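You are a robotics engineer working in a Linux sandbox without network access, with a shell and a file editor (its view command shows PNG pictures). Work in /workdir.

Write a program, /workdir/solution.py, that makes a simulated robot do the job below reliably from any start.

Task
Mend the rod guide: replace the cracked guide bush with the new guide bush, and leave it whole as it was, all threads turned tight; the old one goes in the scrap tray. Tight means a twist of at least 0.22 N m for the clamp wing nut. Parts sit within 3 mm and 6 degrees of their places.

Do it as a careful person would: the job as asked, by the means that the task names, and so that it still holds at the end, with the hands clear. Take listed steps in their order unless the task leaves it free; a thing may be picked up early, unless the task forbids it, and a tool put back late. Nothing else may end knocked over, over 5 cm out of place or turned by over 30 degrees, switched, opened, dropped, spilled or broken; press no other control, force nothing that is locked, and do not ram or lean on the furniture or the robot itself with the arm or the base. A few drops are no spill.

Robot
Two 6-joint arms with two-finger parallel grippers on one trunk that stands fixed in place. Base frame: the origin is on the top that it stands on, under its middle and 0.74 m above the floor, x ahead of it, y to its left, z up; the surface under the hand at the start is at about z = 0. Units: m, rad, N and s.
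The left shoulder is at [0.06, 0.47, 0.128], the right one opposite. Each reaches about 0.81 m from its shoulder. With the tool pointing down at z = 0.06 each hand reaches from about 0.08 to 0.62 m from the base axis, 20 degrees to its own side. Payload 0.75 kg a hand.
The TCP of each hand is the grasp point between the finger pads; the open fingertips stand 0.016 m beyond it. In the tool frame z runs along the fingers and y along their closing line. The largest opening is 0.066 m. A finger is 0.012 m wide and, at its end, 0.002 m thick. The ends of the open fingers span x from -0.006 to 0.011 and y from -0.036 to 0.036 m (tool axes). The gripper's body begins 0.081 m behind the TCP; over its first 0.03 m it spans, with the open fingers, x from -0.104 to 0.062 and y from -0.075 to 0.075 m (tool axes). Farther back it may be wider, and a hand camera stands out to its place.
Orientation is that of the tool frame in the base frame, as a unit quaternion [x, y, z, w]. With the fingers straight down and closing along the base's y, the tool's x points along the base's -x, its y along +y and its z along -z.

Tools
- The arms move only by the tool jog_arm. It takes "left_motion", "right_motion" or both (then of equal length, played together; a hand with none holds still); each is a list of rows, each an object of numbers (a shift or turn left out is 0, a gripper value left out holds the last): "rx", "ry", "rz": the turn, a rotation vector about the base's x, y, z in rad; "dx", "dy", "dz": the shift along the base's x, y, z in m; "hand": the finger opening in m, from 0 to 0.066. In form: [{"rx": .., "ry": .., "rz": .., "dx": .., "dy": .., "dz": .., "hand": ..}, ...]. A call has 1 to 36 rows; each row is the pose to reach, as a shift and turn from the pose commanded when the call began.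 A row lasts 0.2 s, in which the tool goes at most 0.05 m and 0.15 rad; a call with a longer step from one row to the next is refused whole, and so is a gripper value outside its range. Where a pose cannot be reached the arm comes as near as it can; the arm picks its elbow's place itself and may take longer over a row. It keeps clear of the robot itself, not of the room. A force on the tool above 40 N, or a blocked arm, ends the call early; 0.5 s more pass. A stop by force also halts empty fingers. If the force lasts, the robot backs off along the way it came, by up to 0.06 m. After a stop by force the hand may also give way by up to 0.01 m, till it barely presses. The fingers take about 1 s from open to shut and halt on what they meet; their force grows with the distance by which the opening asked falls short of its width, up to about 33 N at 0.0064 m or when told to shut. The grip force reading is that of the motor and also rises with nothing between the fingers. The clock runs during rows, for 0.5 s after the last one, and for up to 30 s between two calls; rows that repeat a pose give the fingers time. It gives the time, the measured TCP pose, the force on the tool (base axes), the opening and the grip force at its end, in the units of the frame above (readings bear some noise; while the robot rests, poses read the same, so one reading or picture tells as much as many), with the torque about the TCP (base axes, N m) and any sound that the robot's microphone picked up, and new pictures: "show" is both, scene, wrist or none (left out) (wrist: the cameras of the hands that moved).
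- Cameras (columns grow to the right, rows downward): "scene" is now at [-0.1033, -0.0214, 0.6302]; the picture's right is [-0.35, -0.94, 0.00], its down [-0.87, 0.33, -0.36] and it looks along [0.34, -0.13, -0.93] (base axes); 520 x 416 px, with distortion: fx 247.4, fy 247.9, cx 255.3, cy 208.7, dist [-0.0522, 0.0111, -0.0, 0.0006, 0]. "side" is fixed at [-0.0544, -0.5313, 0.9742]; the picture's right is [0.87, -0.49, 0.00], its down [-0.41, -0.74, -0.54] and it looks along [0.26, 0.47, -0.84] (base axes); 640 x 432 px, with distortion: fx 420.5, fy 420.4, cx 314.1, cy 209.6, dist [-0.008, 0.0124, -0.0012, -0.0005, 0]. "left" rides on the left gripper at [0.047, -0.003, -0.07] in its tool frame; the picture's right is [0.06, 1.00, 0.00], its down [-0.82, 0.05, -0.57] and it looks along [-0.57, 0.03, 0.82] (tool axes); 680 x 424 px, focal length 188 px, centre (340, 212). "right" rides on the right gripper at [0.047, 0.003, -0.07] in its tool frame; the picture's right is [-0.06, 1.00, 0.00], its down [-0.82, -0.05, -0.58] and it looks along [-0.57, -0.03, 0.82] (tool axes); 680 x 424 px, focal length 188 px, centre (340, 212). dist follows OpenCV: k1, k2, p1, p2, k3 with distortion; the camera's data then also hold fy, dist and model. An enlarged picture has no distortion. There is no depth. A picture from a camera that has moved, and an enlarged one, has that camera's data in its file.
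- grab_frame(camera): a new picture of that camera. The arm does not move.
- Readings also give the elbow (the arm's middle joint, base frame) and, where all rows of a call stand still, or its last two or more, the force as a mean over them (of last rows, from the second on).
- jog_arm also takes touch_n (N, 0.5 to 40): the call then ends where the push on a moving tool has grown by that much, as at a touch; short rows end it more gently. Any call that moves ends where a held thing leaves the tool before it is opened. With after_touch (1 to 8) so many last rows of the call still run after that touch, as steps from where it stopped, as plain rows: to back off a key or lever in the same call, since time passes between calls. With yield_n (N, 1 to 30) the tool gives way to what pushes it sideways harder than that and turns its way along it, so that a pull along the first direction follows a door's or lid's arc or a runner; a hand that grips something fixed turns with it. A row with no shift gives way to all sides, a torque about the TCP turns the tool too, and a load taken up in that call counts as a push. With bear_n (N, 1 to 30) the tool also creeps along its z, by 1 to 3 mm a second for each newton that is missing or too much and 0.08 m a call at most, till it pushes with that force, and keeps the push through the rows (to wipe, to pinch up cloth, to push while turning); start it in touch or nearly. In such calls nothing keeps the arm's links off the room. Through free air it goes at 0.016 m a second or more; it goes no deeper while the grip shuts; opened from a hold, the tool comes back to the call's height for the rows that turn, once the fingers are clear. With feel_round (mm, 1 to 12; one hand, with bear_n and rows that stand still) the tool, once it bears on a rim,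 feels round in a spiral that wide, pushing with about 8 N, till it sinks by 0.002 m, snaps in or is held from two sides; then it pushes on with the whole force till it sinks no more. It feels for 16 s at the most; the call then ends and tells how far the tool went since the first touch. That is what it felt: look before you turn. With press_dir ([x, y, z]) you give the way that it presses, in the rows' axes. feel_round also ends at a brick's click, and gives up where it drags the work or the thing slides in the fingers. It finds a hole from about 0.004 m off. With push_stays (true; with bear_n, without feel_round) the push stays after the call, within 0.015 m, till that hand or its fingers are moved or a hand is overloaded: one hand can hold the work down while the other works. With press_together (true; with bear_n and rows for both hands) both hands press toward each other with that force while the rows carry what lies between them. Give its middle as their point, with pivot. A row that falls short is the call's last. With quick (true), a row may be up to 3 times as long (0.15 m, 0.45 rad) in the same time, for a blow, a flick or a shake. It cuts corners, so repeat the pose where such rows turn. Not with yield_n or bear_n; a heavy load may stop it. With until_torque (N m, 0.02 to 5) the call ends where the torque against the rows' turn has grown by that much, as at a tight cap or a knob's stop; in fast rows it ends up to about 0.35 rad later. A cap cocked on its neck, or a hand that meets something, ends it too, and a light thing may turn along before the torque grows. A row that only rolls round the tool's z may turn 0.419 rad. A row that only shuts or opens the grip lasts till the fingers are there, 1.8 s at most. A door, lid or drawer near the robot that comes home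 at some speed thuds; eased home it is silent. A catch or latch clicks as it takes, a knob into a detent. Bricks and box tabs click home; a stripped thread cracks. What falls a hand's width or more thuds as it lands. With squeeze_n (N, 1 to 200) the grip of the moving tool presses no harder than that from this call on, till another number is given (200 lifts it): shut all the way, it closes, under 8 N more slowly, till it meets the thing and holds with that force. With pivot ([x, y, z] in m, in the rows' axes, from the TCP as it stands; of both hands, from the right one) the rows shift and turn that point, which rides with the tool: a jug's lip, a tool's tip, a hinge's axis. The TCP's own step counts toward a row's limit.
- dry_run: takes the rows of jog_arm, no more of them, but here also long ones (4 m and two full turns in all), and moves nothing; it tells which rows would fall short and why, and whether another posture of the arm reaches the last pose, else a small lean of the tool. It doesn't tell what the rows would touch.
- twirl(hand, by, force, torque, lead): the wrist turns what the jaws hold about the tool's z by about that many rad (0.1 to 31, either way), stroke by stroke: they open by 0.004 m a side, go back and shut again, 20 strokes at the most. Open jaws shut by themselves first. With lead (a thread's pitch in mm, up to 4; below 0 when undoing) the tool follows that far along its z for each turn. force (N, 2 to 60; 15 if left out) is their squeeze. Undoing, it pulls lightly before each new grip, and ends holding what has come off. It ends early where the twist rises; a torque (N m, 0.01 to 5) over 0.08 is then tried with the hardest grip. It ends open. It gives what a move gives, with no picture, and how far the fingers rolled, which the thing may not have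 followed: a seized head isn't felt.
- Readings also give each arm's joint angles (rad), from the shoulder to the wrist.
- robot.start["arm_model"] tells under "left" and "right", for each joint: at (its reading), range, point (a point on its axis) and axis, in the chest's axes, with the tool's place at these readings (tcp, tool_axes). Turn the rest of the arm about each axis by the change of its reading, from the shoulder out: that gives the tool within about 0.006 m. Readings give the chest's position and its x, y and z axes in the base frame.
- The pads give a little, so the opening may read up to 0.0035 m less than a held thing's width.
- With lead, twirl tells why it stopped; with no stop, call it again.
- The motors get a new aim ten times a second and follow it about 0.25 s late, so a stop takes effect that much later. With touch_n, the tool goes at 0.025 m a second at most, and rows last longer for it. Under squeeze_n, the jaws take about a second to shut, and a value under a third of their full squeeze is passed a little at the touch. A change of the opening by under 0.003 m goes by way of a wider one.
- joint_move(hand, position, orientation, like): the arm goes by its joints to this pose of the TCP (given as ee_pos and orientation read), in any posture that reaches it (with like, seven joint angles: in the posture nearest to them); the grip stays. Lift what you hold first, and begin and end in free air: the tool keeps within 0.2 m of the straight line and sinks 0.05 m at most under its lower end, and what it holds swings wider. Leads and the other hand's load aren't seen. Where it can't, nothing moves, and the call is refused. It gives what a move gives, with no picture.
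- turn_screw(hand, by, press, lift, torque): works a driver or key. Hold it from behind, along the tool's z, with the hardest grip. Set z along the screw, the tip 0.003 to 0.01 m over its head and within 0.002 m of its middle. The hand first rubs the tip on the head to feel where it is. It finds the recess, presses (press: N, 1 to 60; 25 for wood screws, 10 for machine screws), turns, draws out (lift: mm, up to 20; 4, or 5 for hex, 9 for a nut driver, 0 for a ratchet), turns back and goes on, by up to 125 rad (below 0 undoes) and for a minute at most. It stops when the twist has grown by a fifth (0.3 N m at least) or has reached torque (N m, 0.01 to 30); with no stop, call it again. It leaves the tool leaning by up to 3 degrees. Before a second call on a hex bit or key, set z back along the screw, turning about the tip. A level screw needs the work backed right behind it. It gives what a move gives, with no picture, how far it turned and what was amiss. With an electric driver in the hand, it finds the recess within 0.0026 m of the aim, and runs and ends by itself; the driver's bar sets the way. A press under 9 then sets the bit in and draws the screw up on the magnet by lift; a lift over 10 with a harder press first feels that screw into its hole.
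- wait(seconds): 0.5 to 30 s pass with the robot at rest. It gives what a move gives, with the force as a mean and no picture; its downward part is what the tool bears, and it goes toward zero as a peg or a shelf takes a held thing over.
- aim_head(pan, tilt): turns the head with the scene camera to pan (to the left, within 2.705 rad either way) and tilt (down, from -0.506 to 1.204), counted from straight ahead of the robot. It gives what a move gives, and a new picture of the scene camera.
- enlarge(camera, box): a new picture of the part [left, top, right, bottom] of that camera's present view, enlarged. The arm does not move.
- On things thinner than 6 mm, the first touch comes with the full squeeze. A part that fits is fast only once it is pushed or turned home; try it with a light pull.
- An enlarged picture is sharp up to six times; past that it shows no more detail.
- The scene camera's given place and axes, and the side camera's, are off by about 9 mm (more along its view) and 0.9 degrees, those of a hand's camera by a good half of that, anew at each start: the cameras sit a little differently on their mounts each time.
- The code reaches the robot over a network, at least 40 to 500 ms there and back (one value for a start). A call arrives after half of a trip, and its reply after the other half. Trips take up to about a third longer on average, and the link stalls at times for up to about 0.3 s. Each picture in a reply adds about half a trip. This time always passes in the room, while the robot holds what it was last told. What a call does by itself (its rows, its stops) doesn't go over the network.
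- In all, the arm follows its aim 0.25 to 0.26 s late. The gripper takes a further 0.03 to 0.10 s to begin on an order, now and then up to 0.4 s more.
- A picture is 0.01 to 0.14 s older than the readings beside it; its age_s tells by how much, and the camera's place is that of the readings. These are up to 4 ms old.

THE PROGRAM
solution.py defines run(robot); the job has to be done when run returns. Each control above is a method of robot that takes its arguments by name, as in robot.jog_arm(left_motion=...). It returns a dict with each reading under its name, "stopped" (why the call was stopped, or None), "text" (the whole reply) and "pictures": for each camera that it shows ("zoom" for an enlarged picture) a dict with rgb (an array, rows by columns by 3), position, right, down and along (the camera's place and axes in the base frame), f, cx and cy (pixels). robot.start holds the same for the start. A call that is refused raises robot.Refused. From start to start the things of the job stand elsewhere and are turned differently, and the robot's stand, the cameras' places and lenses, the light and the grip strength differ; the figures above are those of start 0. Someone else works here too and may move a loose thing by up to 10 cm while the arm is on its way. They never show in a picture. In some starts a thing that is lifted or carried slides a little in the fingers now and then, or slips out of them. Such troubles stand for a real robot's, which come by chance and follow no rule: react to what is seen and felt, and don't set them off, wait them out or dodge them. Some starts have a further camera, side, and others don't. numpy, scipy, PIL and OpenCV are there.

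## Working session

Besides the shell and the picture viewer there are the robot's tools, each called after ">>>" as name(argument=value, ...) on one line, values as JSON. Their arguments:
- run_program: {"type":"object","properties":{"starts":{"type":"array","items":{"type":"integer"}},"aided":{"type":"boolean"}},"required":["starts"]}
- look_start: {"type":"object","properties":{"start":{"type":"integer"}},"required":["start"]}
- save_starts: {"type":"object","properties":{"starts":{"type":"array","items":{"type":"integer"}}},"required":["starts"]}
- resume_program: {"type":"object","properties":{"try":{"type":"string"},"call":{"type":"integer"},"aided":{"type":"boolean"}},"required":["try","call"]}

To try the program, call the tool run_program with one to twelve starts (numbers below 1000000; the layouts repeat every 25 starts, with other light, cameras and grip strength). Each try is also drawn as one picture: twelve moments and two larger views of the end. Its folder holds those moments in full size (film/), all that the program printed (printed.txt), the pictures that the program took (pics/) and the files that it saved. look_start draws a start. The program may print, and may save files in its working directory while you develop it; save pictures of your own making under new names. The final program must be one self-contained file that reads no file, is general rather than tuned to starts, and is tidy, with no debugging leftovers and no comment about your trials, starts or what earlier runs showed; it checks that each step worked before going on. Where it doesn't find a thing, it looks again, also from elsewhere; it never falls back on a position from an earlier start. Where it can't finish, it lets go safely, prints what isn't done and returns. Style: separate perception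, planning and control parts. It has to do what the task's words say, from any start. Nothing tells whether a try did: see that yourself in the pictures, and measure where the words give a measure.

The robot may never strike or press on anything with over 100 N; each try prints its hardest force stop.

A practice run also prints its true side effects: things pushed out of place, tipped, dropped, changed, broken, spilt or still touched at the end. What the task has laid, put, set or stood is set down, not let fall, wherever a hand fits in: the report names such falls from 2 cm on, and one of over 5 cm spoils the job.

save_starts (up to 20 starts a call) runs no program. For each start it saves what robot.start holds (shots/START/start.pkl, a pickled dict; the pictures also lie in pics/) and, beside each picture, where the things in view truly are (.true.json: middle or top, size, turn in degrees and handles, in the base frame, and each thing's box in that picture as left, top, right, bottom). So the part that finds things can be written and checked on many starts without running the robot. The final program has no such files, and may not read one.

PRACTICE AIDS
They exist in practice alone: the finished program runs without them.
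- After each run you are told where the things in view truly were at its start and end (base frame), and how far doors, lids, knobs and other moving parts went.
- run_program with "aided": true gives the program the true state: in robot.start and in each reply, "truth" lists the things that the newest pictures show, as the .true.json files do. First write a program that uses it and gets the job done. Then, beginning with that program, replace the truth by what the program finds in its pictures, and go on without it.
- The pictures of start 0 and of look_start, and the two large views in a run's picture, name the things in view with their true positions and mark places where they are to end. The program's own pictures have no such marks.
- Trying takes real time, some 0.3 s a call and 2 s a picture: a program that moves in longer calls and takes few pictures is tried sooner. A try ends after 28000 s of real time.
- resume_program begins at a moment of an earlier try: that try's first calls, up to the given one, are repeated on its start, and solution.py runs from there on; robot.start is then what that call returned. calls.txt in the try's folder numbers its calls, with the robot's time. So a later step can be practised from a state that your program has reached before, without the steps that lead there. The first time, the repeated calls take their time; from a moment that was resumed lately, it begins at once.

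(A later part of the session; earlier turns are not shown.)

```bash
cd /workdir && cat src/i_hand.py src/j_bench.py dev_common.py dev1.py build.py lib.py fake.py logview.py
```

```text
def eased(count):
    """Shares of a way, row by row, that start and end gently; no step is longer than 1 / count."""
    steps = np.r_[0.5, np.ones(max(count - 1, 0)), 0.5, 0.2] if count > 1 else np.array([0.75, 0.25])
    return np.cumsum(steps) / steps.sum()


class Hand:
    """One hand in terms of its true pose, as far as the sightings of the guide have told it."""

    ROLL_LIMIT = 2.9

    def __init__(self, link, side):
        self.link, self.side = link, side
        self.arm = Arm(link, side)
        self.chain = self.arm.chain
        self.bearings = Bearings(self.chain)
        self.mount = nominal_mount(side)

    @property
    def pose(self):
        return self.bearings.true_pose(self.arm.joints)

    @property
    def opening(self):
        return float(self.arm.reading("width"))

    def joints_for(self, goal):
        """Readings that give this true pose, with the wrist's roll within half a turn; None if there are none."""
        out = goal[:3, 3] - self.chain.shoulder
        guess = np.array([heading(out), 0.2, 1.4, 0, 1.5, 0])
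        guess[5] = turn_vector(inv(self.chain.tool_pose(guess)) @ goal)[2]
        q = self.bearings.joints_for(goal, guess)
        if q is None:
            return None
        q[5] = wrap(q[5])
        return q if (q > self.chain.low + 0.02).all() and (q < self.chain.high - 0.02).all() else None

    def route(self, start, end, speed, spin=0.11):
        """Joint positions along which the tool goes straight while the wrist rolls evenly."""
        unrolled = np.r_[np.ones(5), 0]
        A, B = self.chain.tool_pose(start * unrolled), self.chain.tool_pose(end * unrolled)
        shift, twist, roll = B[:3, 3] - A[:3, 3], turn_vector(B @ inv(A)), end[5] - start[5]
        count = int(np.ceil(max(norm(shift) / speed, (norm(twist) + abs(roll)) / spin, 1)))
        q, path = start * unrolled, []
        for t in eased(count):
            q = self.chain.solve(pose(A[:3, 3] + t * shift, turn(t * twist) @ A[:3, :3]), q)
            if q is None:
                raise Trouble("a pose is out of reach")
            path.append(q + (1 - unrolled) * (start[5] + t * roll))
        return path

    def go(self, *goals, speed=0.03, **options):
        """Straight from one true pose to the next."""
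        q, path = self.arm.joints, []
        for goal in goals:
            end = self.joints_for(goal)
            if end is None:
                raise Trouble("a pose is out of reach")
            path += self.route(q, end, speed)
            q = end
        reply = self.arm.follow(path, **options)
        note("go", self.side, err(self, goals[-1]), reply["stopped"])
        return reply

    def trim(self, goal, point=Z * FINGER_END, **options):
        """Brings a point of the tool over its place at the goal by the wrist alone, which has little play."""
        q, T = self.arm.joints, self.pose
        J = self.chain.forward(q + self.bearings.state[:6])[1][:, 3:]
        moves = J[:3] + np.cross(J[3:].T, T[:3, :3] @ point).T
        error = np.r_[(apply(goal, point) - apply(T, point))[:2], turn_vector(goal @ inv(T))[2]]
        step = np.linalg.solve(np.vstack([moves[:2], J[5]]), error)
        step[2] *= abs(error[2]) > 0.3 * DEG
        reply = self.arm.follow([q + np.r_[0, 0, 0, step]], hold=1, **options)
        note("trim", mmdeg(np.r_[apply(self.pose, point) - apply(goal, point), turn_vector(self.pose @ inv(goal))]))
        return reply

    def grip(self, opening, **options):
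        return self.arm.send([self.arm.aim] * 2, opening, **options)

    def roll(self, angle, before=None, step=0.4, **options):
        """Rolls the wrist to this reading, after setting the fingers to the opening before."""
        aim = self.arm.aim
        by = angle - aim[5]
        count = max(int(np.ceil(abs(by) / step)), 1)
        shares = np.r_[[0] * 2 * (before is not None), np.arange(1, count + 1) / count, 1]
        return self.arm.send([aim + np.r_[np.zeros(5), by * t] for t in shares], before, **options)

    def view(self, reply=None, box=None):
        """A picture of the hand's camera, with the fingers masked and the camera's true pose."""
        if box is not None:
            picture = self.link.call("enlarge", camera=self.side, box=box)["pictures"]["zoom"]
        else:
            picture = (reply or self.link.call("grab_frame", camera=self.side))["pictures"][self.side]
        view = View(picture)
        block_fingers(view, self.mount, self.opening)
        return view

    @property
    def camera(self):
        return self.pose @ self.mount

    def calibrate(self):
        """Finds the camera's true place on the hand from the fingers' edges."""
        shots = []
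        for opening in (0.04, 0.015, FULL_OPENING):
            reply = self.arm.send([self.arm.aim] * 3, opening, show="wrist")
            shots.append((View(reply["pictures"][self.side]), self.opening))
        zoom = self.link.call("enlarge", camera=self.side, box=[227, 140, 453, 281])
        shots.append((View(zoom["pictures"]["zoom"]), self.opening))
        mount = find_mount(self.side, shots)
        if mount is not None:
            self.mount = mount
        return mount is not None


class Table:
    pose = np.eye(4)


class Part:
    """A thing whose pose T is kept in the frame of what holds it: the table, the guide or a hand."""

    def __init__(self, name, body, holder, T):
        self.name, self.body, self.holder, self.T = name, body, holder, T
        self.as_built = False

    @property
    def pose(self):
        return self.holder.pose @ self.T

    def put(self, holder, world_pose=None):
        world_pose = self.pose if world_pose is None else world_pose
        self.holder, self.T, self.as_built = holder, inv(holder.pose) @ world_pose, False


class Bench:
    """What is known of the things, and measuring them with a hand's camera."""

    def __init__(self, guide_pose):
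        self.guide = Part("rod guide", BASE, Table, guide_pose)
        self.rod = Part("rod", ROD, self.guide, pose(Z * ROD_HEIGHT))
        self.clamp = Part("clamp", CLAMP, self.guide, pose(SADDLE))
        self.old_bush = Part("cracked bush", BUSH, self.guide, pose(SADDLE))
        self.nuts = [Part("wing nut", NUT, self.guide, pose(stud + Z * CLAMP_TOP)) for stud in STUDS]
        self.parts = [self.guide, self.rod, self.clamp, self.old_bush, *self.nuts]
        for part in (self.guide, self.rod, self.clamp, self.old_bush):
            part.as_built = True

    def shapes(self, origin, parts):
        back = inv(origin)
        return [Placed(part.body, back @ part.pose) for part in parts]

    def sight(self, hand, view):
        """Fits the guide in the view, and so corrects both its pose and the hand's. Tells if it was found."""
        G = self.guide.pose
        body = Body(*self.shapes(G, [p for p in self.parts if p.as_built]))
        others = self.shapes(G, [p for p in self.parts if not p.as_built])
        T = inv(hand.camera) @ G
        fit = Fit(T)
        if hand.bearings.seen_at is not None:
            fit = refine(view, body, T, [0.004] * 3 + [0.02] * 3, others, (8, 6, 4, 3, 2))
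        if fit.share < 0.65:
            wide = search_widely(view, body, T, 45, (-0.1, -0.05, 0, 0.05, 0.1), np.arange(-6, 7, 2) * DEG, others)
            fit = max(fit, wide, key=lambda f: f.share)
        note("sight", round(fit.share, 2), fit.count, mmdeg(difference(inv(T @ inv(G)), inv(fit.T @ inv(G)))), pic=(view, body, fit.T, others))
        if fit.share < 0.55 or fit.count < 60:
            return False
        self.guide.T = hand.bearings.learn(hand.arm.joints, G, hand.mount @ fit.T, fit.information)
        return True

    def measure(self, hand, view, part, spread, reaches=(8, 6, 4, 3, 2)):
        """Fits a part near its known pose, and keeps the result if it is good."""
        others = self.shapes(part.pose, [p for p in self.parts if p is not part])
        T = inv(hand.camera) @ part.pose
        reaches = [r * (view.f / 188) ** 0.5 for r in reaches]
        fit = refine(view, part.body, T, spread, others, reaches, spacing=3)
        note("measure", part.name, round(fit.share, 2), fit.count, mmdeg(difference(T, fit.T)), pic=(view, part.body, fit.T, others))
        if fit.share < 0.45:
            return False
        part.put(part.holder, hand.camera @ fit.T)
        return True

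import pickle, time
np.set_printoptions(linewidth=200, suppress=True)
class Rec:
    def __init__(s, robot):
        s._r=robot; s.start=robot.start; s.Refused=robot.Refused; s.log=[('start',{},robot.start)]; REC[0]=s
    def __getattr__(s, name):
        f=getattr(s._r,name)
        def call(**k):
            r=f(**k); s.log.append((name,k,{**r,'pictures':{c:{a:(b if a!='rgb' else None) for a,b in p.items()} for c,p in r.get('pictures',{}).items()}})); return r
        return call
    def save(s):
        import zlib
        pickle.dump(s.log,open('log.pkl','wb'))
def mmdeg(d): return np.round(np.r_[np.asarray(d)[:3]*1e3,np.asarray(d)[3:]/DEG],2)
def truth(r,name): return [t for t in r['truth'] if t['name']==name]
LOGF=open('log.txt','w')
def say(*a): print(*a,file=LOGF,flush=True)
def show(view,body,T,name,others=(),scale=2):
    im=cv2.resize(view.rgb,None,fx=scale,fy=scale,interpolation=cv2.INTER_CUBIC)
    o=Outline(view,body,T,others,2.5)
    for u in (o.at(T)[0]+0.5)*scale-0.5:
        x,y=np.round(u).astype(int); im[max(y,0):y+1,max(x,0):x+1]=(0,255,0)
    cv2.imwrite(name+'.png',im[...,::-1])
def err(h,goal):
    T=h.pose; return mmdeg(np.r_[apply(T,Z*FINGER_END)-apply(goal,Z*FINGER_END),turn_vector(T@inv(goal))])
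def ft(h): return h.arm.reading('contact_force'),h.arm.reading('torque'),h.opening,h.arm.reading('gripper_force')
PICS=True; COUNT=[0]
def note(*a,pic=None):
    n=len(REC[0].log)-1+BASECALL[0]
    say(n,*[str(x).replace('array','') if not isinstance(x,np.ndarray) else '['+' '.join(f'{v:g}' for v in np.round(x,2))+']' for x in a])
    if pic and PICS:
        v,b,T,o=pic; COUNT[0]+=1
        im=v.rgb.copy(); ol=Outline(v,b,T,o,3.0)
        if len(ol.points):
            for x,y in np.round(ol.at(T)[0]).astype(int): im[max(y,0):y+1,max(x,0):x+1]=(0,255,0)
        cv2.imwrite(f'f{n:03d}_{COUNT[0]}.jpg',im[...,::-1],[1,92])
REC=[None]; BASECALL=[0]
def freeze(job):
    import copy
    names={id(Table):'table',id(job.bench.guide):'guide',id(job.left):'left',id(job.right):'right'}
    d={'parts':[(p.name,names[id(p.holder)],p.T,p.as_built) for p in job.bench.parts]}
    for h in (job.left,job.right):
        d[h.side]=({k:v for k,v in vars(h.arm).items() if k not in('link','chain')},{k:v for k,v in vars(h.bearings).items() if k!='chain'},h.mount)
    d['job']={k:v for k,v in vars(job).items() if k not in('link','left','right','bench')}
    d['call']=len(REC[0].log)-1+BASECALL[0]; d['start']={k:v for k,v in START[0].items() if k!='pictures'}
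    return copy.deepcopy(d)
def thaw(d,job):
    job.bench=b=Bench(np.eye(4)); H={'table':Table,'guide':b.guide,'left':job.left,'right':job.right}
    for i,(n,h,T,ab) in enumerate(d['parts']):
        if i>=len(b.parts): b.new_bush=Part(n,BUSH,Table,T); b.parts.append(b.new_bush)
        p=b.parts[i]; p.holder,p.T,p.as_built=H[h],T,ab
    for h in (job.left,job.right):
        a,be,h.mount=d[h.side]; vars(h.arm).update(a); vars(h.bearings).update(be)
    vars(job).update(d['job']); BASECALL[0]=d['call']
START=[None]
def run(robot):
    robot=Rec(robot); d=pickle.loads(base64.b64decode(BLOB)) if BLOB else None
    now=robot.start
    if d: robot.start={**d['start'],**{k:v for k,v in now.items() if k not in('truth','arm_model')}}
    START[0]=S=d['start'] if d else now
    link=Link(robot); job=Job(link); R,L=job.right,job.left
    g=truth(S,'rod guide')[0]; G=flat_pose(*g['centre'][:2],0,g['yaw']*DEG)
    t=[t for t in truth(S,'scrap tray') if 'top' in t][0]; tray=flat_pose(*t['top'],t['yaw']*DEG)
    nb=truth(S,'new guide bush')[0]
    def begin():
        job.bench=b=Bench(G); b.new_bush=Part('new bush',BUSH,Table,flat_pose(*nb['centre'],nb['yaw']*DEG)); b.parts.append(b.new_bush)
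        L.go(pose((0.2,0.33,0.22),pointing_down(heading((-.14,.14))))); note('cal',L.calibrate())
        R.go(pose((0.2,-0.25,0.2),pointing_down(heading((-.14,-.22))))); note('cal',R.calibrate())
        job.look(R,R.go(pose(apply(G,(-0.02,0,0.15)),pointing_down(g['yaw']*DEG)),show='wrist'))
    def newbush():
        job.travel(R,pose((0.2,-0.28,0.18),pointing_down(heading((-.14,-.22)))))
        job.look(L,L.go(pose(apply(G,(-0.04,0,0.17)),pointing_down(g['yaw']*DEG+np.pi)),show='wrist'))
        job.fit_bush(L,job.bench.new_bush)
        job.travel(L,pose((0.2,0.33,0.22),pointing_down(heading((-.14,.14)))))
    steps=[('begin',begin),('nut0',lambda:job.take_nut_off(0)),('nut1',lambda:job.take_nut_off(1)),('clamp',lambda:job.take_clamp_off(flat_pose(0.27,-0.3,0,0))),
      ('rod',lambda:job.slide_rod(0.082)),('old',lambda:job.scrap_old_bush(tray)),('new',newbush),('rodin',lambda:job.slide_rod(0.0)),('clampon',job.put_clamp_on),
      ('on0',lambda:job.put_nut_on(0)),('on1',lambda:job.put_nut_on(1)),('end',lambda:job.travel(R,pose((0.2,-0.28,0.18),pointing_down(heading((-.14,-.22))))))]
    first=0
    if d: thaw(d,job); first=d['next']
    try:
        for i,(name,f) in list(enumerate(steps))[first:]:
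            note('=====',name,link.readings['time_s']); f()
            note('truth',[(t['name'][:9],*np.round(apply(inv(job.bench.guide.pose),t['centre'])*1e3).tolist(),round(t['yaw']-heading(job.bench.guide.pose[:3,0])/DEG),t['tilt']) for t in link.readings.get('truth',[]) if 'tilt' in t and any(w in t['name'] for w in('bush','rod','nut')) and 'leaf' not in t['name']])
            pickle.dump({**freeze(job),'next':i+1},open(f'cp_{name}.pkl','wb'))
    finally:
        robot.save()
"""build.py            -> final solution.py;  build.py dev.py [runs/NNN_startK/cp_name.pkl] -> dev build (optionally resumed)"""
import glob,sys,re,os,base64,pickle
text=''.join(open(f).read() for f in sorted(glob.glob('/workdir/src/[a-z]_*.py')))
if len(sys.argv)>1:
    blob=open(sys.argv[2],'rb').read() if len(sys.argv)>2 else None
    if blob: print('resume at call',pickle.loads(blob)['call'])
    text+=f'\nimport base64\nBLOB={base64.b64encode(blob) if blob else None!r}\n'+open('/workdir/dev_common.py').read()+open(sys.argv[1]).read()
else: text=re.sub(r'(?m)^ *note\(.*\n','',text)
open('/workdir/solution.py','w').write(text.rstrip()+'\n')
compile(text,'solution.py','exec')
import glob, pickle, json
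exec(''.join(open(f).read() for f in sorted(glob.glob('/workdir/src/[a-y]_*.py'))))
from PIL import Image
def note(*a,**k): pass
def mmdeg(d): return np.round(np.r_[np.asarray(d)[:3]*1e3,np.asarray(d)[3:]/DEG],2)
def loadpic(path):
    d=json.load(open(path.replace('.png','.json')))
    d={k:(np.array(v) if isinstance(v,list) else v) for k,v in d.items()}
    d['rgb']=np.array(Image.open(path).convert('RGB'))
    return d
"""offline logic test: python3 fake.py START  (uses the built solution.py, perception patched out)"""
import sys,pickle,json,glob,os,numpy as np
from scipy.spatial.transform import Rotation
k=int(sys.argv[1]); S=pickle.load(open(f'/workdir/shots/{k}/start.pkl','rb'))
tr={}
for f in glob.glob(f'/workdir/shots/{k}/pics/*.true.json'):
    j=json.load(open(f))
    for t in (j if isinstance(j,list) else j['things']): tr[(t['name'],'top' in t)]=t
S['truth']=list(tr.values()); os.makedirs('/workdir/tmp/fake',exist_ok=True); os.chdir('/workdir/tmp/fake')
N={}; exec(compile(open('/workdir/solution.py').read(),'solution.py','exec'),N); globals().update({a:b for a,b in N.items() if a[0]!='_' and a not in('k','S')})
class Fake:
    class Refused(Exception): pass
    def __init__(s):
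        s.start=S; s.r={a:b for a,b in S.items() if a not in('pictures','truth')}; s.arm={}; s.q={}; s.cmd={}; s.n=0; s.turn=0
        for side in('left','right'):
            a=s.arm[side]=Arm(Link(s),side); s.q[side]=a.aim; s.cmd[side]=a.chain.tool_pose(a.aim)
    def jog_arm(s,**k):
        s.n+=1; stop=None
        for side in('left','right'):
            rows=k.get(side+'_motion')
            if not rows: continue
            assert len(rows)<=36; a=s.arm[side]; O=prev=s.cmd[side]
            for w in rows:
                T=pose(O[:3,3]+[w['dx'],w['dy'],w['dz']],turn([w['rx'],w['ry'],w['rz']])@O[:3,:3]); d=difference(prev,T); prev=T
                assert norm(d[:3])<=.05 and (norm(d[3:])<=.15 or norm(d[3:5])<.01 and abs(d[5])<.419),d
                s.q[side]=a.chain.solve(T,s.q[side]); assert s.q[side] is not None and (s.q[side]<a.chain.high).all() and (s.q[side]>a.chain.low).all(),s.q[side]
                if 'hand' in w: s.r[side+'_width']=w['hand'] if w['hand']>0 else WIDTH[0]
            s.cmd[side]=T; q=s.q[side]-a.sag(s.q[side]); T=a.chain.tool_pose(q); full=np.zeros(7); full[a.chain.used]=q
            s.r.update({side+'_ee_pos':T[:3,3],side+'_orientation':Rotation.from_matrix(T[:3,:3]).as_quat(),side+'_joint angles':full}); s.r['time_s']+=.2*len(rows)+.8
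        if 'until_torque' in k: stop='torque'
        return {**s.r,'stopped':stop,'text':'','pictures':{}}
WIDTH=[0.017]
Hand.view=lambda s,*a,**k:None; Hand.calibrate=lambda s:True; Bench.sight=lambda *a,**k:True; Bench.measure=lambda *a,**k:True
old=Job.seize
def seize(s,h,p,w): WIDTH[0]=w-.001; old(s,h,p,w); WIDTH[0]=.017
Job.seize=seize
f=Fake()
try: run(f)
finally: print(k,'calls',f.n,'time',round(f.r['time_s']))
import pickle,sys
L=pickle.load(open(sys.argv[1]+'/log.pkl','rb'))
skip=('left_','chest','head','right_elbow','truth','right_orientation','right_torque','right_gripper')
a,b=(int(x) for x in sys.argv[2:4]) if len(sys.argv)>3 else (1,len(L))
for i,(n,k,r) in list(enumerate(L))[a:b]:
    m=k.get('right_motion') or k.get('left_motion')
    print(i,n,{x:y for x,y in k.items() if 'motion' not in x},(len(m),{x:round(y,4) for x,y in m[-1].items()}) if m else '')
    print('    ',' | '.join(l for l in r['text'].split('\n') if not l.startswith(skip))[:700].replace('right_',''))
```

```bash
cd /workdir && cat src/k_job.py; ls runs runs/010_start3 | head -80
```

```text
def spread_of(shift, height, tilt, yaw):
    return np.r_[shift * MM, shift * MM, height * MM, tilt * DEG, tilt * DEG, yaw * DEG]


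def from_above(tip, yaw):
    """The tool's pose with the fingers straight down and their ends at this point."""
    return pose(np.asarray(tip) + Z * FINGER_END, pointing_down(yaw))


def raised(T, height):
    return pose(Z * height) @ T


CLOSE_UP = [227, 140, 453, 281]
PITCH = 1.25 * MM
CARRY_HEIGHT = 0.10


class Job:
    def __init__(self, link):
        self.link = link
        self.left, self.right = Hand(link, "left"), Hand(link, "right")
        self.bench = None

    def crowding(self, T):
        """How badly the hand's bulky side stands: near the camera pole, or far out among the things ahead."""
        bulk = apply(T, mm(-104, 0, -100))
        return 8 * max(0.13 - norm(bulk[:2]), 0) + 3 * max(bulk[0] - 0.3, 0)

    def easiest(self, hand, *options):
        """Of several lists of tool poses, the one within reach that suits the wrist best."""
        best = None
        for poses in options:
            joints = [hand.joints_for(T) for T in poses]
            if all(q is not None for q in joints):
                cost = sum(self.crowding(T) + 0.02 * q[5] ** 2 for T, q in zip(poses, joints))
                if best is None or cost < best[0]:
                    best = cost, poses
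        if best is None:
            raise Trouble("a place is out of reach")
        return best[1]

    def look(self, hand, reply=None):
        view = hand.view(reply)
        self.bench.sight(hand, view)
        return view

    def travel(self, hand, goal, clear=CARRY_HEIGHT, **options):
        """Up, across and down to a pose, with the fingers' ends at least this high on the way across."""
        here = hand.pose
        level = clear + FINGER_END
        stops = [raised(here, level - here[2, 3])] if here[2, 3] < level - 3 * MM else []
        if goal[2, 3] < level - 3 * MM:
            stops.append(raised(goal, level - goal[2, 3]))
        return hand.go(*stops, goal, **options)

    def close_in(self, hand, goal, point=Z * FINGER_END):
        """goal() gives the tool's pose from what is known. Goes there, looks, and corrects."""
        self.look(hand, hand.go(goal(), speed=0.012, show="wrist"))
        hand.trim(goal(), point)

    def seize(self, hand, part, width):
        hand.grip(0.0)
        note("seize", part.name, ft(hand))
        if abs(hand.opening - width + 1 * MM) > 2.5 * MM:
            raise Trouble(f"the {part.name} was not gripped")
        part.put(hand)

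    def check_hold(self, hand, part):
        view = hand.view(box=CLOSE_UP)
        self.bench.measure(hand, view, part, spread_of(2, 2, 5, 5))
        note("held", part.name, mmdeg(difference(pose(rotation=pointing_down(0)), part.T)))

    def release(self, hand, part, holder, opening):
        hand.grip(opening)
        part.put(holder)

    def set_down(self, hand, part, place, holder, opening, clear):
        """place() gives the part's pose at rest."""
        def tool(height):
            return raised(place(), height) @ inv(part.T)
        self.look(hand, self.travel(hand, tool(0.012), clear, show="wrist"))
        self.check_hold(hand, part)
        hand.go(tool(-1.5 * MM), speed=0.006, free=False)
        self.release(hand, part, holder, opening)
        part.put(holder, place())
        view = self.look(hand, hand.go(raised(hand.pose, 0.03), speed=0.015, show="wrist"))
        self.bench.measure(hand, hand.view(box=[170, 40, 510, 252]), part, spread_of(2, 1, 1, 5))

    def pick_up(self, hand, part, grasps, width, opening, spread):
        """grasps(pose) lists the tool poses that can grip the part at that pose."""
        def tool():
            return self.easiest(hand, *[[T] for T in grasps(part.pose)])[0]
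        view = self.look(hand, self.travel(hand, raised(tool(), 0.03), opening=opening, show="wrist"))
        self.bench.measure(hand, hand.view(box=[170, 40, 510, 252]), part, spread)
        view = self.look(hand, hand.go(tool(), speed=0.012, show="wrist"))
        self.bench.measure(hand, view, part, spread / 2, (4, 3, 2))
        hand.trim(tool())
        self.seize(hand, part, width)

    def stroke_range(self, hand, tip):
        """The half turn of the wrist's roll in which the hand is least crowded over this point."""
        q = hand.joints_for(from_above(tip, heading(hand.chain.shoulder - tip)))
        if q is None:
            raise Trouble("a wing nut is out of reach")
        rolls = np.arange(-2.7, 2.71, 0.1)
        costs = np.array([self.crowding(hand.bearings.true_pose(np.r_[q[:5], r])) + 0.002 * r * r for r in rolls])
        low = rolls[np.convolve(costs, np.ones(32), "valid").argmin()]
        return low, low + np.pi

    def over_stud(self, hand, stud, height, roll):
        """The tool's pose on a stud's axis, with the fingers' ends at this height and the wrist at this roll."""
        tip = apply(self.bench.guide.pose, stud + Z * height)
        T = from_above(tip, heading(hand.chain.shoulder - tip))
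        return T @ pose(rotation=turn(Z * (roll - hand.joints_for(T)[5])))

    def wing_roll(self, hand, nut, stud, low):
        """The wrist's roll within half a turn above low at which the fingers pass beside the wings."""
        T = self.over_stud(hand, stud, CLAMP_TOP, 0.0)
        return low + (heading((inv(T) @ nut.pose)[:3, 0]) - low) % np.pi

    def reach_nut(self, hand, nut, stud, low):
        def tool():
            return self.over_stud(hand, stud, nut.T[2, 3] + 3.5 * MM, self.wing_roll(hand, nut, stud, low))
        view = self.look(hand, self.travel(hand, raised(tool(), 0.025), 0.09, opening=0.054, show="wrist"))
        self.bench.measure(hand, view, nut, spread_of(0.3, 1, 0.5, 10))
        self.close_in(hand, tool)

    def turn_nut(self, hand, nut, angle, **options):
        """Grips the nut's hub and rolls the wrist to this reading. Returns the reply."""
        before = hand.arm.joints[5]
        reply = hand.roll(angle, 0.0, **options)
        turned = before - hand.arm.joints[5]
        nut.T = raised(nut.T, turned * PITCH / (2 * np.pi)) @ pose(rotation=turn(Z * turned))
        note("turn", round(turned, 2), ft(hand), reply["stopped"])
        if abs(hand.opening - 2 * HUB_RADIUS) > 3 * MM:
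            raise Trouble("the wing nut was not gripped")
        return reply

    def regrip_nut(self, hand, nut, stud, low, look):
        roll = self.wing_roll(hand, nut, stud, low)
        reply = hand.roll(roll, 0.054, show="wrist" if look else "none")
        if look:
            view = self.look(hand, reply)
            self.bench.measure(hand, view, nut, spread_of(0.3, 1, 0.5, 5), (4, 3, 2))
            note("nut at", mmdeg(difference(pose(stud), nut.T)))
            nut.T = flat_pose(*stud[:2], nut.T[2, 3], heading(nut.T[:3, 0]))
            goal = self.over_stud(hand, stud, nut.T[2, 3] + 3.5 * MM, self.wing_roll(hand, nut, stud, low))
            if abs(goal[2, 3] - hand.pose[2, 3]) > 1.2 * MM or norm((goal - hand.pose)[:2, 3]) > 2.5 * MM:
                hand.go(goal)
            hand.trim(goal)

    def take_nut_off(self, index):
        hand, nut, stud = self.right, self.bench.nuts[index], STUDS[index]
        low, high = self.stroke_range(hand, nut.pose[:3, 3])
        note("range", low, high)
        self.reach_nut(hand, nut, stud, low + 0.2)
        turned = 0.0
        for stroke in range(24):
            turned += hand.arm.joints[5] - low
            self.turn_nut(hand, nut, low)
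            if turned > 12.6 * np.pi:
                rest = hand.pose
                hand.go(raised(rest, 4.5 * MM), free=False)
                if hand.pose[2, 3] - rest[2, 3] > 2 * MM:
                    break
                hand.go(rest, free=False)
            self.regrip_nut(hand, nut, stud, low + 0.2, stroke % 3 == 0)
        else:
            raise Trouble("a wing nut does not come off")
        nut.T = raised(nut.T, hand.pose[2, 3] - rest[2, 3])
        nut.put(hand)
        hand.go(raised(hand.pose, 0.02), speed=0.008, free=False)
        self.check_hold(hand, nut)
        spot = mm(40, 0, 12) + Y * np.sign(stud[1]) * 0.047
        places = [flat_pose(*spot, s * np.pi / 2) for s in (-1, 1)]
        tool = self.easiest(hand, *[[self.bench.guide.pose @ P @ inv(nut.T)] for P in places])[0]
        place = inv(self.bench.guide.pose) @ tool @ nut.T
        self.set_down(hand, nut, lambda: self.bench.guide.pose @ place, self.bench.guide, 0.03, 0.09)

    def clamp_grasps(self, P):
        return [P @ from_above(mm(0, s * 24, 5), s * np.pi / 2) for s in (-1, 1)]

    def take_clamp_off(self, spot):
        hand, clamp = self.right, self.bench.clamp
        self.pick_up(hand, clamp, self.clamp_grasps, 0.024, 0.04, spread_of(0.7, 0.3, 0.3, 0.7))
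        hand.go(raised(hand.pose, 0.045), speed=0.008, free=False)
        self.check_hold(hand, clamp)
        self.set_down(hand, clamp, lambda: spot, Table, 0.04, 0.095)

    def knob_grasps(self, P):
        return [from_above(apply(P, KNOB) - Z * 6 * MM, heading(s * P[:3, 0])) @ pose(-X * 3 * MM) for s in (-1, 1)]

    def slide_rod(self, to):
        hand, rod, guide = self.right, self.bench.rod, self.bench.guide
        self.pick_up(hand, rod, self.knob_grasps, 2 * KNOB_RADIUS, 0.04, np.r_[mm(3, 0.5, 0.5), 1e-4, 0.02, 0.02])
        goal = guide.pose @ pose((to, 0, ROD_HEIGHT)) @ inv(rod.T)
        start = hand.pose
        for share in (0.25, 0.5, 0.75, 1):
            T = goal.copy()
            T[:3, 3] += (1 - share) * guide.pose[:3, 0] * (guide.pose[:3, 0] @ (start - goal)[:3, 3])
            self.look(hand, hand.go(T, speed=0.008, free=False, show="wrist"))
            note("rod", ft(hand), mmdeg(difference(guide.pose, rod.pose)))
        self.release(hand, rod, guide, 0.04)
        view = self.look(hand, hand.go(raised(hand.pose, 0.04), show="wrist"))
        self.bench.measure(hand, view, rod, np.r_[mm(3, 1, 1), 1e-4, 0.03, 0.03])
        note("rod at", mmdeg(difference(np.eye(4), rod.T)))

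    def bush_grasps(self, P):
        grasps = []
        for s in (-1, 1):
            y = s * P[:3, 0]
            z = unit(y * y[2] - Z)
            R = np.column_stack([np.cross(y, z), y, z])
            grasps.append(pose(P[:3, 3], R) @ pose(mm(-3.5, 0, 0) - Z * (FINGER_END + 8 * MM)))
        return grasps

    def upright(self, hand, part):
        """A bush is round: choose its roll so that its z points back along the fingers."""
        x = part.T[:3, 0]
        z = unit(x * x[2] - Z)
        part.T[:3, :3] = np.column_stack([x, np.cross(z, x), z])

    def scrap_old_bush(self, tray):
        hand, bush = self.right, self.bench.old_bush
        self.pick_up(hand, bush, self.bush_grasps, BUSH_LENGTH, 0.048, np.r_[mm(0.7, 0.5, 0.5), 1e-4, 0.01, 0.01])
        hand.go(raised(hand.pose, 0.03), speed=0.008, free=False)
        self.check_hold(hand, bush)
        places = [tray @ flat_pose(0, 0, BUSH_RADIUS, k * np.pi / 2) for k in range(4)]
        place = self.easiest(hand, *[[P @ inv(bush.T)] for P in places])[0] @ bush.T
        self.set_down(hand, bush, lambda: place, Table, 0.048, 0.11)

    def fit_bush(self, hand, bush):
        guide = self.bench.guide
        self.pick_up(hand, bush, self.bush_grasps, BUSH_LENGTH, 0.056, np.r_[mm(5, 5, 5), 1e-4, 0.1, 0.1])
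        hand.go(raised(hand.pose, 0.03), speed=0.012)
        self.check_hold(hand, bush)
        self.upright(hand, bush)
        places = [flat_pose(*SADDLE, k * np.pi) for k in range(2)]
        place = inv(guide.pose) @ self.easiest(hand, *[[guide.pose @ P @ inv(bush.T)] for P in places])[0] @ bush.T
        self.insert(hand, bush, place, 0.045, 0.019, 0.048, 0.125)

    def insert(self, hand, part, place, hover, mouth, opening, clear):
        """Lowers the held part to its place on the guide; it begins to enter at the height mouth above it."""
        guide = self.bench.guide

        def tool(height):
            return raised(guide.pose @ place, height) @ inv(part.T)
        self.look(hand, self.travel(hand, tool(hover), clear, show="wrist"))
        self.check_hold(hand, part)
        self.close_in(hand, lambda: tool(mouth), part.T[:3, 3])
        hand.go(tool(-2 * MM), speed=0.004, free=False)
        note("inserted", mmdeg(difference(guide.pose @ place, part.pose)), ft(hand))
        if opening:
            self.release(hand, part, guide, opening)
            part.T = place
            self.look(hand, hand.go(raised(hand.pose, 0.03), speed=0.012, show="wrist"))
            self.bench.measure(hand, hand.view(box=[170, 40, 510, 252]), part, spread_of(1, 1, 1, 1))

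    def put_clamp_on(self):
        hand, clamp, guide = self.right, self.bench.clamp, self.bench.guide
        self.pick_up(hand, clamp, self.clamp_grasps, 0.024, 0.044, spread_of(3, 1, 1, 3))
        hand.go(raised(hand.pose, 0.03), speed=0.012)
        self.check_hold(hand, clamp)
        places = [flat_pose(*SADDLE, k * np.pi) for k in range(2)]
        place = inv(guide.pose) @ self.easiest(hand, *[[guide.pose @ P @ inv(clamp.T)] for P in places])[0] @ clamp.T
        self.insert(hand, clamp, place, 0.052, 0.038, 0.04, 0.10)

    def nut_grasps(self, P):
        return [from_above(P[:3, 3] + Z * 3.5 * MM, heading(s * P[:3, 0])) for s in (-1, 1)]

    def put_nut_on(self, index):
        hand, nut, stud, guide = self.right, self.bench.nuts[index], STUDS[index], self.bench.guide
        self.pick_up(hand, nut, self.nut_grasps, 2 * HUB_RADIUS, 0.032, spread_of(2, 0.5, 0.5, 5))
        hand.go(raised(hand.pose, 0.03), speed=0.012)
        self.check_hold(hand, nut)
        low, high = self.stroke_range(hand, apply(guide.pose, stud + Z * CLAMP_TOP))
        yaw = heading((inv(guide.pose) @ self.over_stud(hand, stud, CLAMP_TOP, low) @ nut.T)[:3, 0])
        place = flat_pose(*stud[:2], CLAMP_TOP + 7.5 * MM, yaw)
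        self.insert(hand, nut, place, 0.025, 0.013, None, 0.10)
        nut.put(guide, guide.pose @ place)
        for stroke in range(20):
            slow = stroke >= 10
            reply = self.turn_nut(hand, nut, high, **({"step": 0.11, "until_torque": 0.2} if slow else {}))
            if reply["stopped"]:
                break
            self.regrip_nut(hand, nut, stud, low - 0.2, stroke % 3 == 0)
        note("text", reply["text"])
        for k in range(8):
            reply = hand.roll(hand.arm.aim[5] + 0.04)
            note("tighten", round(hand.arm.joints[5], 3), round(hand.arm.aim[5], 3), ft(hand))
            if abs(hand.arm.reading("torque")[2]) > 0.5:
                break
        hand.grip(0.04)
        self.look(hand, hand.go(raised(hand.pose, 0.03), show="wrist"))
runs:
002_start0
003_start0
004_start0
005_start0
006_start10
006_start3
006_start4
006_start5
007_start3
008_start3
009_start3
010_start3

runs/010_start3:
calls.txt
cp_begin.pkl
cp_clamp.pkl
cp_clampon.pkl
cp_new.pkl
cp_nut0.pkl
cp_nut1.pkl
cp_old.pkl
cp_rod.pkl
cp_rodin.pkl
f011_1.jpg
f012_2.jpg
f012_3.jpg
f013_4.jpg
f016_5.jpg
f016_6.jpg
f024_7.jpg
f024_8.jpg
f031_10.jpg
f031_9.jpg
f039_11.jpg
f039_12.jpg
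f047_13.jpg
f047_14.jpg
f052_15.jpg
f054_16.jpg
f055_17.jpg
f058_18.jpg
f059_19.jpg
f060_20.jpg
f060_21.jpg
f061_22.jpg
f064_23.jpg
f064_24.jpg
f071_25.jpg
f071_26.jpg
f078_27.jpg
f078_28.jpg
f085_29.jpg
f085_30.jpg
f095_31.jpg
f096_32.jpg
f097_33.jpg
f100_34.jpg
f101_35.jpg
f102_36.jpg
f103_37.jpg
f104_38.jpg
f104_39.jpg
f108_40.jpg
f110_41.jpg
f111_42.jpg
f114_43.jpg
f115_44.jpg
f117_45.jpg
f118_46.jpg
f119_47.jpg
f119_48.jpg
f122_49.jpg
f123_50.jpg
f124_51.jpg
f125_52.jpg
f127_53.jpg
f127_54.jpg
f128_55.jpg
```

```bash
cd /workdir && grep -v '  arm ' runs/010_start3/log.txt | cut -c1-210 | head -150
```

```text
0 ===== begin 0.0
1 go left [-0.08 -0.56 -5.99 0.81 -0.06 -0.17] None
5 cal True
6 go right [-0.05 -1.46 -3.65 -0.67 0.45 -0.15] None
10 cal True
11 go right [1.98 1.81 4.59 1.13 -0.4 0.31] None
11 sight 0.88 165 [18.22 3.89 14.08 -4.06 -3.53 -1.03]
11 truth [('rod guide', -0.0, -0.0, 38.0, 0, 0), ('new guide', -164.0, -52.0, 27.0, 108, 0), ('shift rod', 16.0, -0.0, 42.0, 0, 0), ('bush clam', -40.0, -1.0, 51.0, 0, 0), ('clamp win', -40.0, -42.0, 71.0, 0, 0
11 ===== nut0 21.4
11 range -1.399999999999999 1.741592653589794
12 go right [-1.85 -0.69 1.07 -0.21 -0.13 0.09] None
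12 sight 0.88 305 [2.38 -1.53 0.46 -0.42 -0.8 -0.06]
12 measure wing nut 0.94 92 [-0.02 -0.07 -0.01 0.07 -0.05 -0.68]
13 go right [-0.22 0.23 2.64 0.29 0.2 -0.05] None
13 sight 0.88 283 [-0.08 -0.02 -0.05 -0.03 -0.27 0.14]
14 trim [-0.18 -0.03 2.7 0.28 0.29 -0.24]
15 turn 1.28 ([-1.5, -0.5, -0.4], [-0.1, 0.08, -0.14], 0.0166, 33.4) None
16 sight 0.77 321 [-0.12 0.39 -0.53 0.1 0.19 -0.03]
16 measure wing nut 0.82 101 [-0 -0.04 0.02 -0.12 0.08 0.69]
16 nut at [0.01 -0.08 59.27 -0.12 -0.09 73.35]
17 go right [-0.31 -1.2 -0.83 -0.49 0.01 -0.06] None
18 trim [-0.59 -0.66 -0.43 -0.34 0.09 -0.07]
19 turn 3.13 ([0.6, 2.2, 0.8], [0.1, 0.09, -0.18], 0.0169, 32.8) None
21 turn 3.13 ([-0.3, -1.2, -0.5], [0.09, 0.05, -0.17], 0.0168, 33.4) None
23 turn 3.14 ([-2.8, -6.8, 0.1], [0.18, -0.05, -0.17], 0.0169, 33.0) None
24 sight 0.8 328 [-0.24 0.17 -0.43 0.16 -0.03 -0.09]
24 measure wing nut 0.83 109 [0.04 -0.01 0.14 0.11 -0.05 0.38]
24 nut at [-0.03 -0.03 61.27 0.03 -0.14 -107.55]
25 trim [0.05 1.11 -2.63 -0.02 -0.17 0.19]
26 turn 3.14 ([1.2, 7.4, 1.1], [0.04, 0.12, -0.18], 0.0168, 33.0) None
28 turn 3.14 ([-0.2, -1.7, -0.1], [0.19, -0.05, -0.15], 0.0169, 33.2) None
30 turn 3.14 ([-2.4, -9.4, -0.3], [0.31, -0.05, -0.17], 0.0165, 33.1) None
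31 sight 0.81 332 [0.23 0.16 -0.12 0.07 -0.01 -0.01]
31 measure wing nut 0.76 102 [0.02 -0.01 -0.08 0.01 0.09 0.35]
31 nut at [0.02 0.02 63.07 -0.05 0.08 72.44]
32 go right [-0.87 0.34 -3.85 -0.08 0.1 -0.06] None
33 trim [-0.7 -1.79 -3.73 -0.6 0.07 0.02]
34 turn 3.15 ([-2.5, -5.3, 1.3], [0.26, -0.08, -0.16], 0.017, 32.9) None
36 turn 3.13 ([-2.2, -2.7, -0.2], [0.23, -0.14, -0.19], 0.0168, 32.8) None
38 turn 3.14 ([0.3, 3.0, 0.6], [0.14, 0.16, -0.22], 0.0168, 33.3) None
39 sight 0.8 324 [-0.32 0.23 -0.18 0.06 0.13 0.02]
39 measure wing nut 0.81 112 [0.05 -0.01 0.09 0.3 -0.06 -0.26]
39 nut at [-0.02 -0.04 65.04 0.15 -0.32 -107.74]
40 go right [-0.74 -0.23 -0.88 -0.14 -0 0.11] None
41 trim [-0.11 -0.38 -0.75 -0.12 -0.13 0.18]
42 turn 3.15 ([-2.6, -6.2, 0.0], [0.17, 0.11, -0.19], 0.0167, 33.0) None
44 turn 3.13 ([-4.4, -10.6, -0.9], [0.18, 0.1, -0.15], 0.017, 32.8) None
46 turn 3.16 ([-3.1, -5.7, -0.9], [0.09, 0.03, -0.12], 0.0165, 32.6) None
47 sight 0.79 307 [-0.14 -0.03 0.18 -0.05 -0.02 0]
47 measure wing nut 0.83 115 [0.01 -0.16 0.14 -0.01 0.12 0.61]
47 nut at [0.15 -0.04 67.05 -0.08 0.09 73.47]
48 trim [0.72 0.75 -0.42 0.17 -0.43 -0.18]
49 turn 3.14 ([0.7, 2.5, 0.2], [-0.07, 0.05, -0.12], 0.0169, 32.9) None
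50 go right [-0.07 0.83 1.96 -0.1 -0.12 0.36] None
51 go right [0.96 1.48 -1.96 0 0.02 0.02] None
52 measure wing nut 0.67 209 [0.01 -0.71 -0.17 -0.29 1.73 0.98]
52 held wing nut [0.62 0.06 -18.59 2.35 0.46 -179.11]
54 go right [-0.57 1.67 0.32 0.2 -0.06 0.56] None
54 sight 0.85 228 [-2.96 0.22 0.37 0.43 0.25 0.15]
55 measure wing nut 0.75 236 [-0.27 0.05 0.41 0.08 0.24 0.01]
55 held wing nut [0.88 0.01 -18.17 2.72 0.33 -179.09]
56 go right [-1.4 -0.42 6.44 0.33 -0.06 -0.18] None
58 go right [0.62 0.24 -1.39 0.08 0.03 -0.16] None
58 sight 0.87 277 [-0.17 -0.14 -0.33 0.07 0.22 0.06]
59 measure wing nut 0.27 51 [-0.12 -0.37 -0.37 -0.22 0.06 0.52]
59 truth [('rod guide', -0.0, -0.0, 38.0, 0, 0), ('new guide', -164.0, -52.0, 27.0, 108, 0), ('shift rod', 16.0, -0.0, 42.0, 0, 0), ('bush clam', -40.0, -1.0, 51.0, 0, 0), ('clamp win', 41.0, -51.0, 26.0, 92, 2
59 ===== nut1 146.2
59 range -2.7 0.44159265358979294
60 go right [-0.63 -1.77 3.04 -0.27 0.2 -0.35] None
60 sight 0.84 278 [-1.6 0.19 -0.52 0.15 0.17 -0.11]
60 measure wing nut 0.92 90 [-0.01 0.04 -0.13 0.06 -0.01 -0.1]
61 go right [0.51 -0.04 0.68 0.01 -0.01 0.06] None
61 sight 0.9 297 [-0.79 0.28 -0.37 -0.02 0.19 0.02]
62 trim [-1.26 -1.99 0.85 -0.36 0.62 0.07]
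63 turn 2.42 ([4.2, 7.7, -0.5], [-0.13, -0.04, -0.15], 0.0166, 33.4) None
64 sight 0.87 323 [-0.43 0.06 0.12 0.01 -0.08 0.08]
64 measure wing nut 0.85 110 [0.15 -0.2 0.42 -0.04 0.11 0.89]
64 nut at [0.01 0.29 59.78 -0.14 -0.08 139.22]
65 trim [-0.8 -0.6 -0.06 0.11 0.52 -0.32]
66 turn 3.13 ([-4.6, -7.0, -0.7], [0.21, -0.03, -0.2], 0.017, 32.7) None
68 turn 3.13 ([0.5, -0.7, -0.2], [0.2, 0.13, -0.22], 0.0168, 32.9) None
70 turn 3.15 ([3.1, 6.2, 0.7], [-0.01, 0.17, -0.17], 0.0166, 32.9) None
71 sight 0.89 328 [0.1 0 -0.15 -0.03 0.07 0]
71 measure wing nut 0.91 118 [-0.04 0.33 0.19 0.02 -0.11 0.97]
71 nut at [0.19 0.27 61.84 -0.02 -0.12 -41.08]
72 trim [-0.68 0.12 -0.57 0.28 0.46 -0.16]
73 turn 3.13 ([-2.5, -6.0, 0.4], [0.2, -0.11, -0.18], 0.0169, 32.8) None
75 turn 3.14 ([-3.5, -7.2, 0.2], [0.18, 0.06, -0.23], 0.0165, 33.2) None
77 turn 3.14 ([-2.8, -4.9, 0.1], [0.16, 0.02, -0.14], 0.0167, 32.6) None
78 sight 0.88 319 [0 0.19 -0.02 -0.06 0.02 0.03]
78 measure wing nut 0.9 124 [0.02 -0.29 0.07 -0.03 0.09 0.43]
78 nut at [0.18 0.23 63.78 -0.12 0.01 138.18]
79 trim [-0.16 -1.09 -0.97 -0 0.36 -0.28]
80 turn 3.15 ([-0.7, -2.0, -0.1], [0.19, 0.1, -0.18], 0.017, 33.3) None
82 turn 3.14 ([-1.1, -0.9, 0.0], [0.18, -0.09, -0.16], 0.0167, 33.1) None
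84 turn 3.14 ([4.2, 7.8, 0.5], [-0.12, 0.09, -0.11], 0.0167, 33.1) None
85 sight 0.9 330 [0.24 -0.14 -0.29 -0.08 0.02 -0.01]
85 measure wing nut 0.93 129 [-0.07 0.29 -0.14 0.26 -0.11 -0.45]
85 nut at [0.14 0.26 65.52 0.21 -0.2 -42.23]
86 go right [0.38 -2.14 -2.14 -0.23 0.33 0.28] None
87 trim [0.02 -0.63 -1.61 0.1 0.23 0.08]
88 turn 3.15 ([2.0, 4.5, 1.8], [-0.19, 0.0, -0.17], 0.017, 33.1) None
90 turn 3.14 ([1.4, -1.3, 2.7], [0.25, 0.03, -0.18], 0.0169, 32.7) None
92 turn 3.14 ([3.0, 6.1, 2.6], [-0.12, 0.15, -0.12], 0.0166, 32.9) None
93 go right [0.03 0.23 -0.1 -0.04 0.12 0.59] None
94 go right [-0.77 -0.04 0.9 0.02 -0.14 0.14] None
95 measure wing nut 0.59 182 [1.26 0.53 0.53 2.01 -2.05 2.06]
95 held wing nut [0.99 0.14 -17.18 1.58 -2.16 1.14]
96 go right [0.27 0.85 1.07 0.01 0.07 0.27] None
96 sight 0.75 184 [1 1.08 -0.74 0.64 -0.19 0.19]
97 measure wing nut 0.63 195 [0.01 -0.13 0.07 -1.11 0.43 0.32]
97 held wing nut [1 0.01 -17.11 0.46 -1.74 1.45]
98 go right [2.74 0.55 5.06 0.38 -0.4 -0.18] None
100 go right [0.44 -1.18 0.29 -0.15 -0.2 -0.13] None
100 sight 0.79 218 [-0.14 0.7 -0.33 0.32 -0.1 -0.15]
101 measure wing nut 0.35 68 [-0.07 0.44 -0.22 1.54 -0.05 2.97]
101 truth [('rod guide', -0.0, 1.0, 38.0, 0, 0), ('new guide', -164.0, -51.0, 27.0, 108, 0), ('shift rod', 16.0, 1.0, 42.0, 0, 0), ('bush clam', -40.0, 0.0, 51.0, 0, 0), ('clamp win', 41.0, -50.0, 26.0, 92, 22)
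101 ===== clamp 261.0
102 go right [-0.11 1.12 0.01 -0.05 -0.04 -0.06] None
102 sight 0.82 375 [-0.47 0.93 -0.03 0.22 0.26 0.04]
103 measure clamp 0.89 201 [0.85 0.14 0.24 0.19 0.05 -0.16]
104 go right [0.23 -1.8 -0.9 -0.05 -0.18 -0.03] None
104 sight 0.81 301 [0.13 0.33 -0.05 0.21 -0.02 0.01]
104 measure clamp 0.88 165 [-0.67 0.3 0.04 -0.05 -0.04 0.15]
105 trim [0.94 0.53 -0.77 0.79 -0.57 -0.19]
106 seize clamp ([-0.5, -0.8, -0.7], [0.05, 0.02, -0.03], 0.0234, 33.3)
107 go right [0.06 -1.16 -2.54 -0.24 -0.01 -0.03] None
108 measure clamp 0.91 267 [-0.61 -0.19 0.32 -0.25 -0.13 -0.01]
108 held clamp [-25.03 -0.34 -19.84 -1.3 -0.33 -89.81]
110 go right [-2.72 -1.57 -3.32 -0.23 0.47 -0.04] None
110 sight 0.0 0 [0 0 0 0 0 0]
111 measure clamp 0.85 358 [0.73 -1.24 0.44 -2.44 -2.75 0.33]
111 held clamp [-26.27 -1.07 -19.37 -5.37 -0.57 -89.43]
112 go right [0.38 0.5 1.51 0.09 -0.18 -0.12] None
114 go right [1.75 0.39 2.43 0.38 -0.6 -0.52] None
114 sight 0.0 0 [0 0 0 0 0 0]
115 measure clamp 0.97 293 [-0.51 0.28 -4.13 -1.75 0.87 -0.55]
115 truth [('rod guide', 0.0, 1.0, 38.0, 0, 0), ('new guide', -164.0, -51.0, 27.0, 108, 0), ('shift rod', 17.0, 1.0, 42.0, 1, 0), ('bush clam', 252.0, 103.0, 9.0, 104, 0), ('clamp win', 41.0, -50.0, 26.0, 92, 2
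115 ===== rod 290.4
117 go right [-0.14 -0.65 0.01 -0.36 0.01 0.28] None
117 sight 0.91 348 [0.87 0.72 -0.41 0.07 -0.11 0.06]
118 measure rod 0.85 121 [-0.1 0.05 -0.15 -0 0.09 0.08]
119 go right [-0.56 0.05 -0.34 -0.08 0.08 -0.14] None
119 sight 0.87 295 [0.15 0.34 -0.24 0.09 -0.06 -0.08]
119 measure rod 0.95 97 [0.03 0.05 0.02 0 0.03 -0.09]
120 trim [-0.74 0.29 -0.19 -0.14 0.03 0.03]
121 seize rod ([1.4, 3.8, -0.2], [-0.09, 0.07, -0.03], 0.0208, 32.5)
122 go right [-0.23 0.18 -0.33 0.07 -0.01 -0.01] None
122 sight 0.85 149 [-0.29 -0.36 -0.13 -0.07 0.19 0.12]
122 rod ([2.4, 5.8, -0.2], [-0.09, 0.09, -0.04], 0.0208, 32.7) [20.43 -0.3 41.81 -0.02 0.08 -0.01]
```

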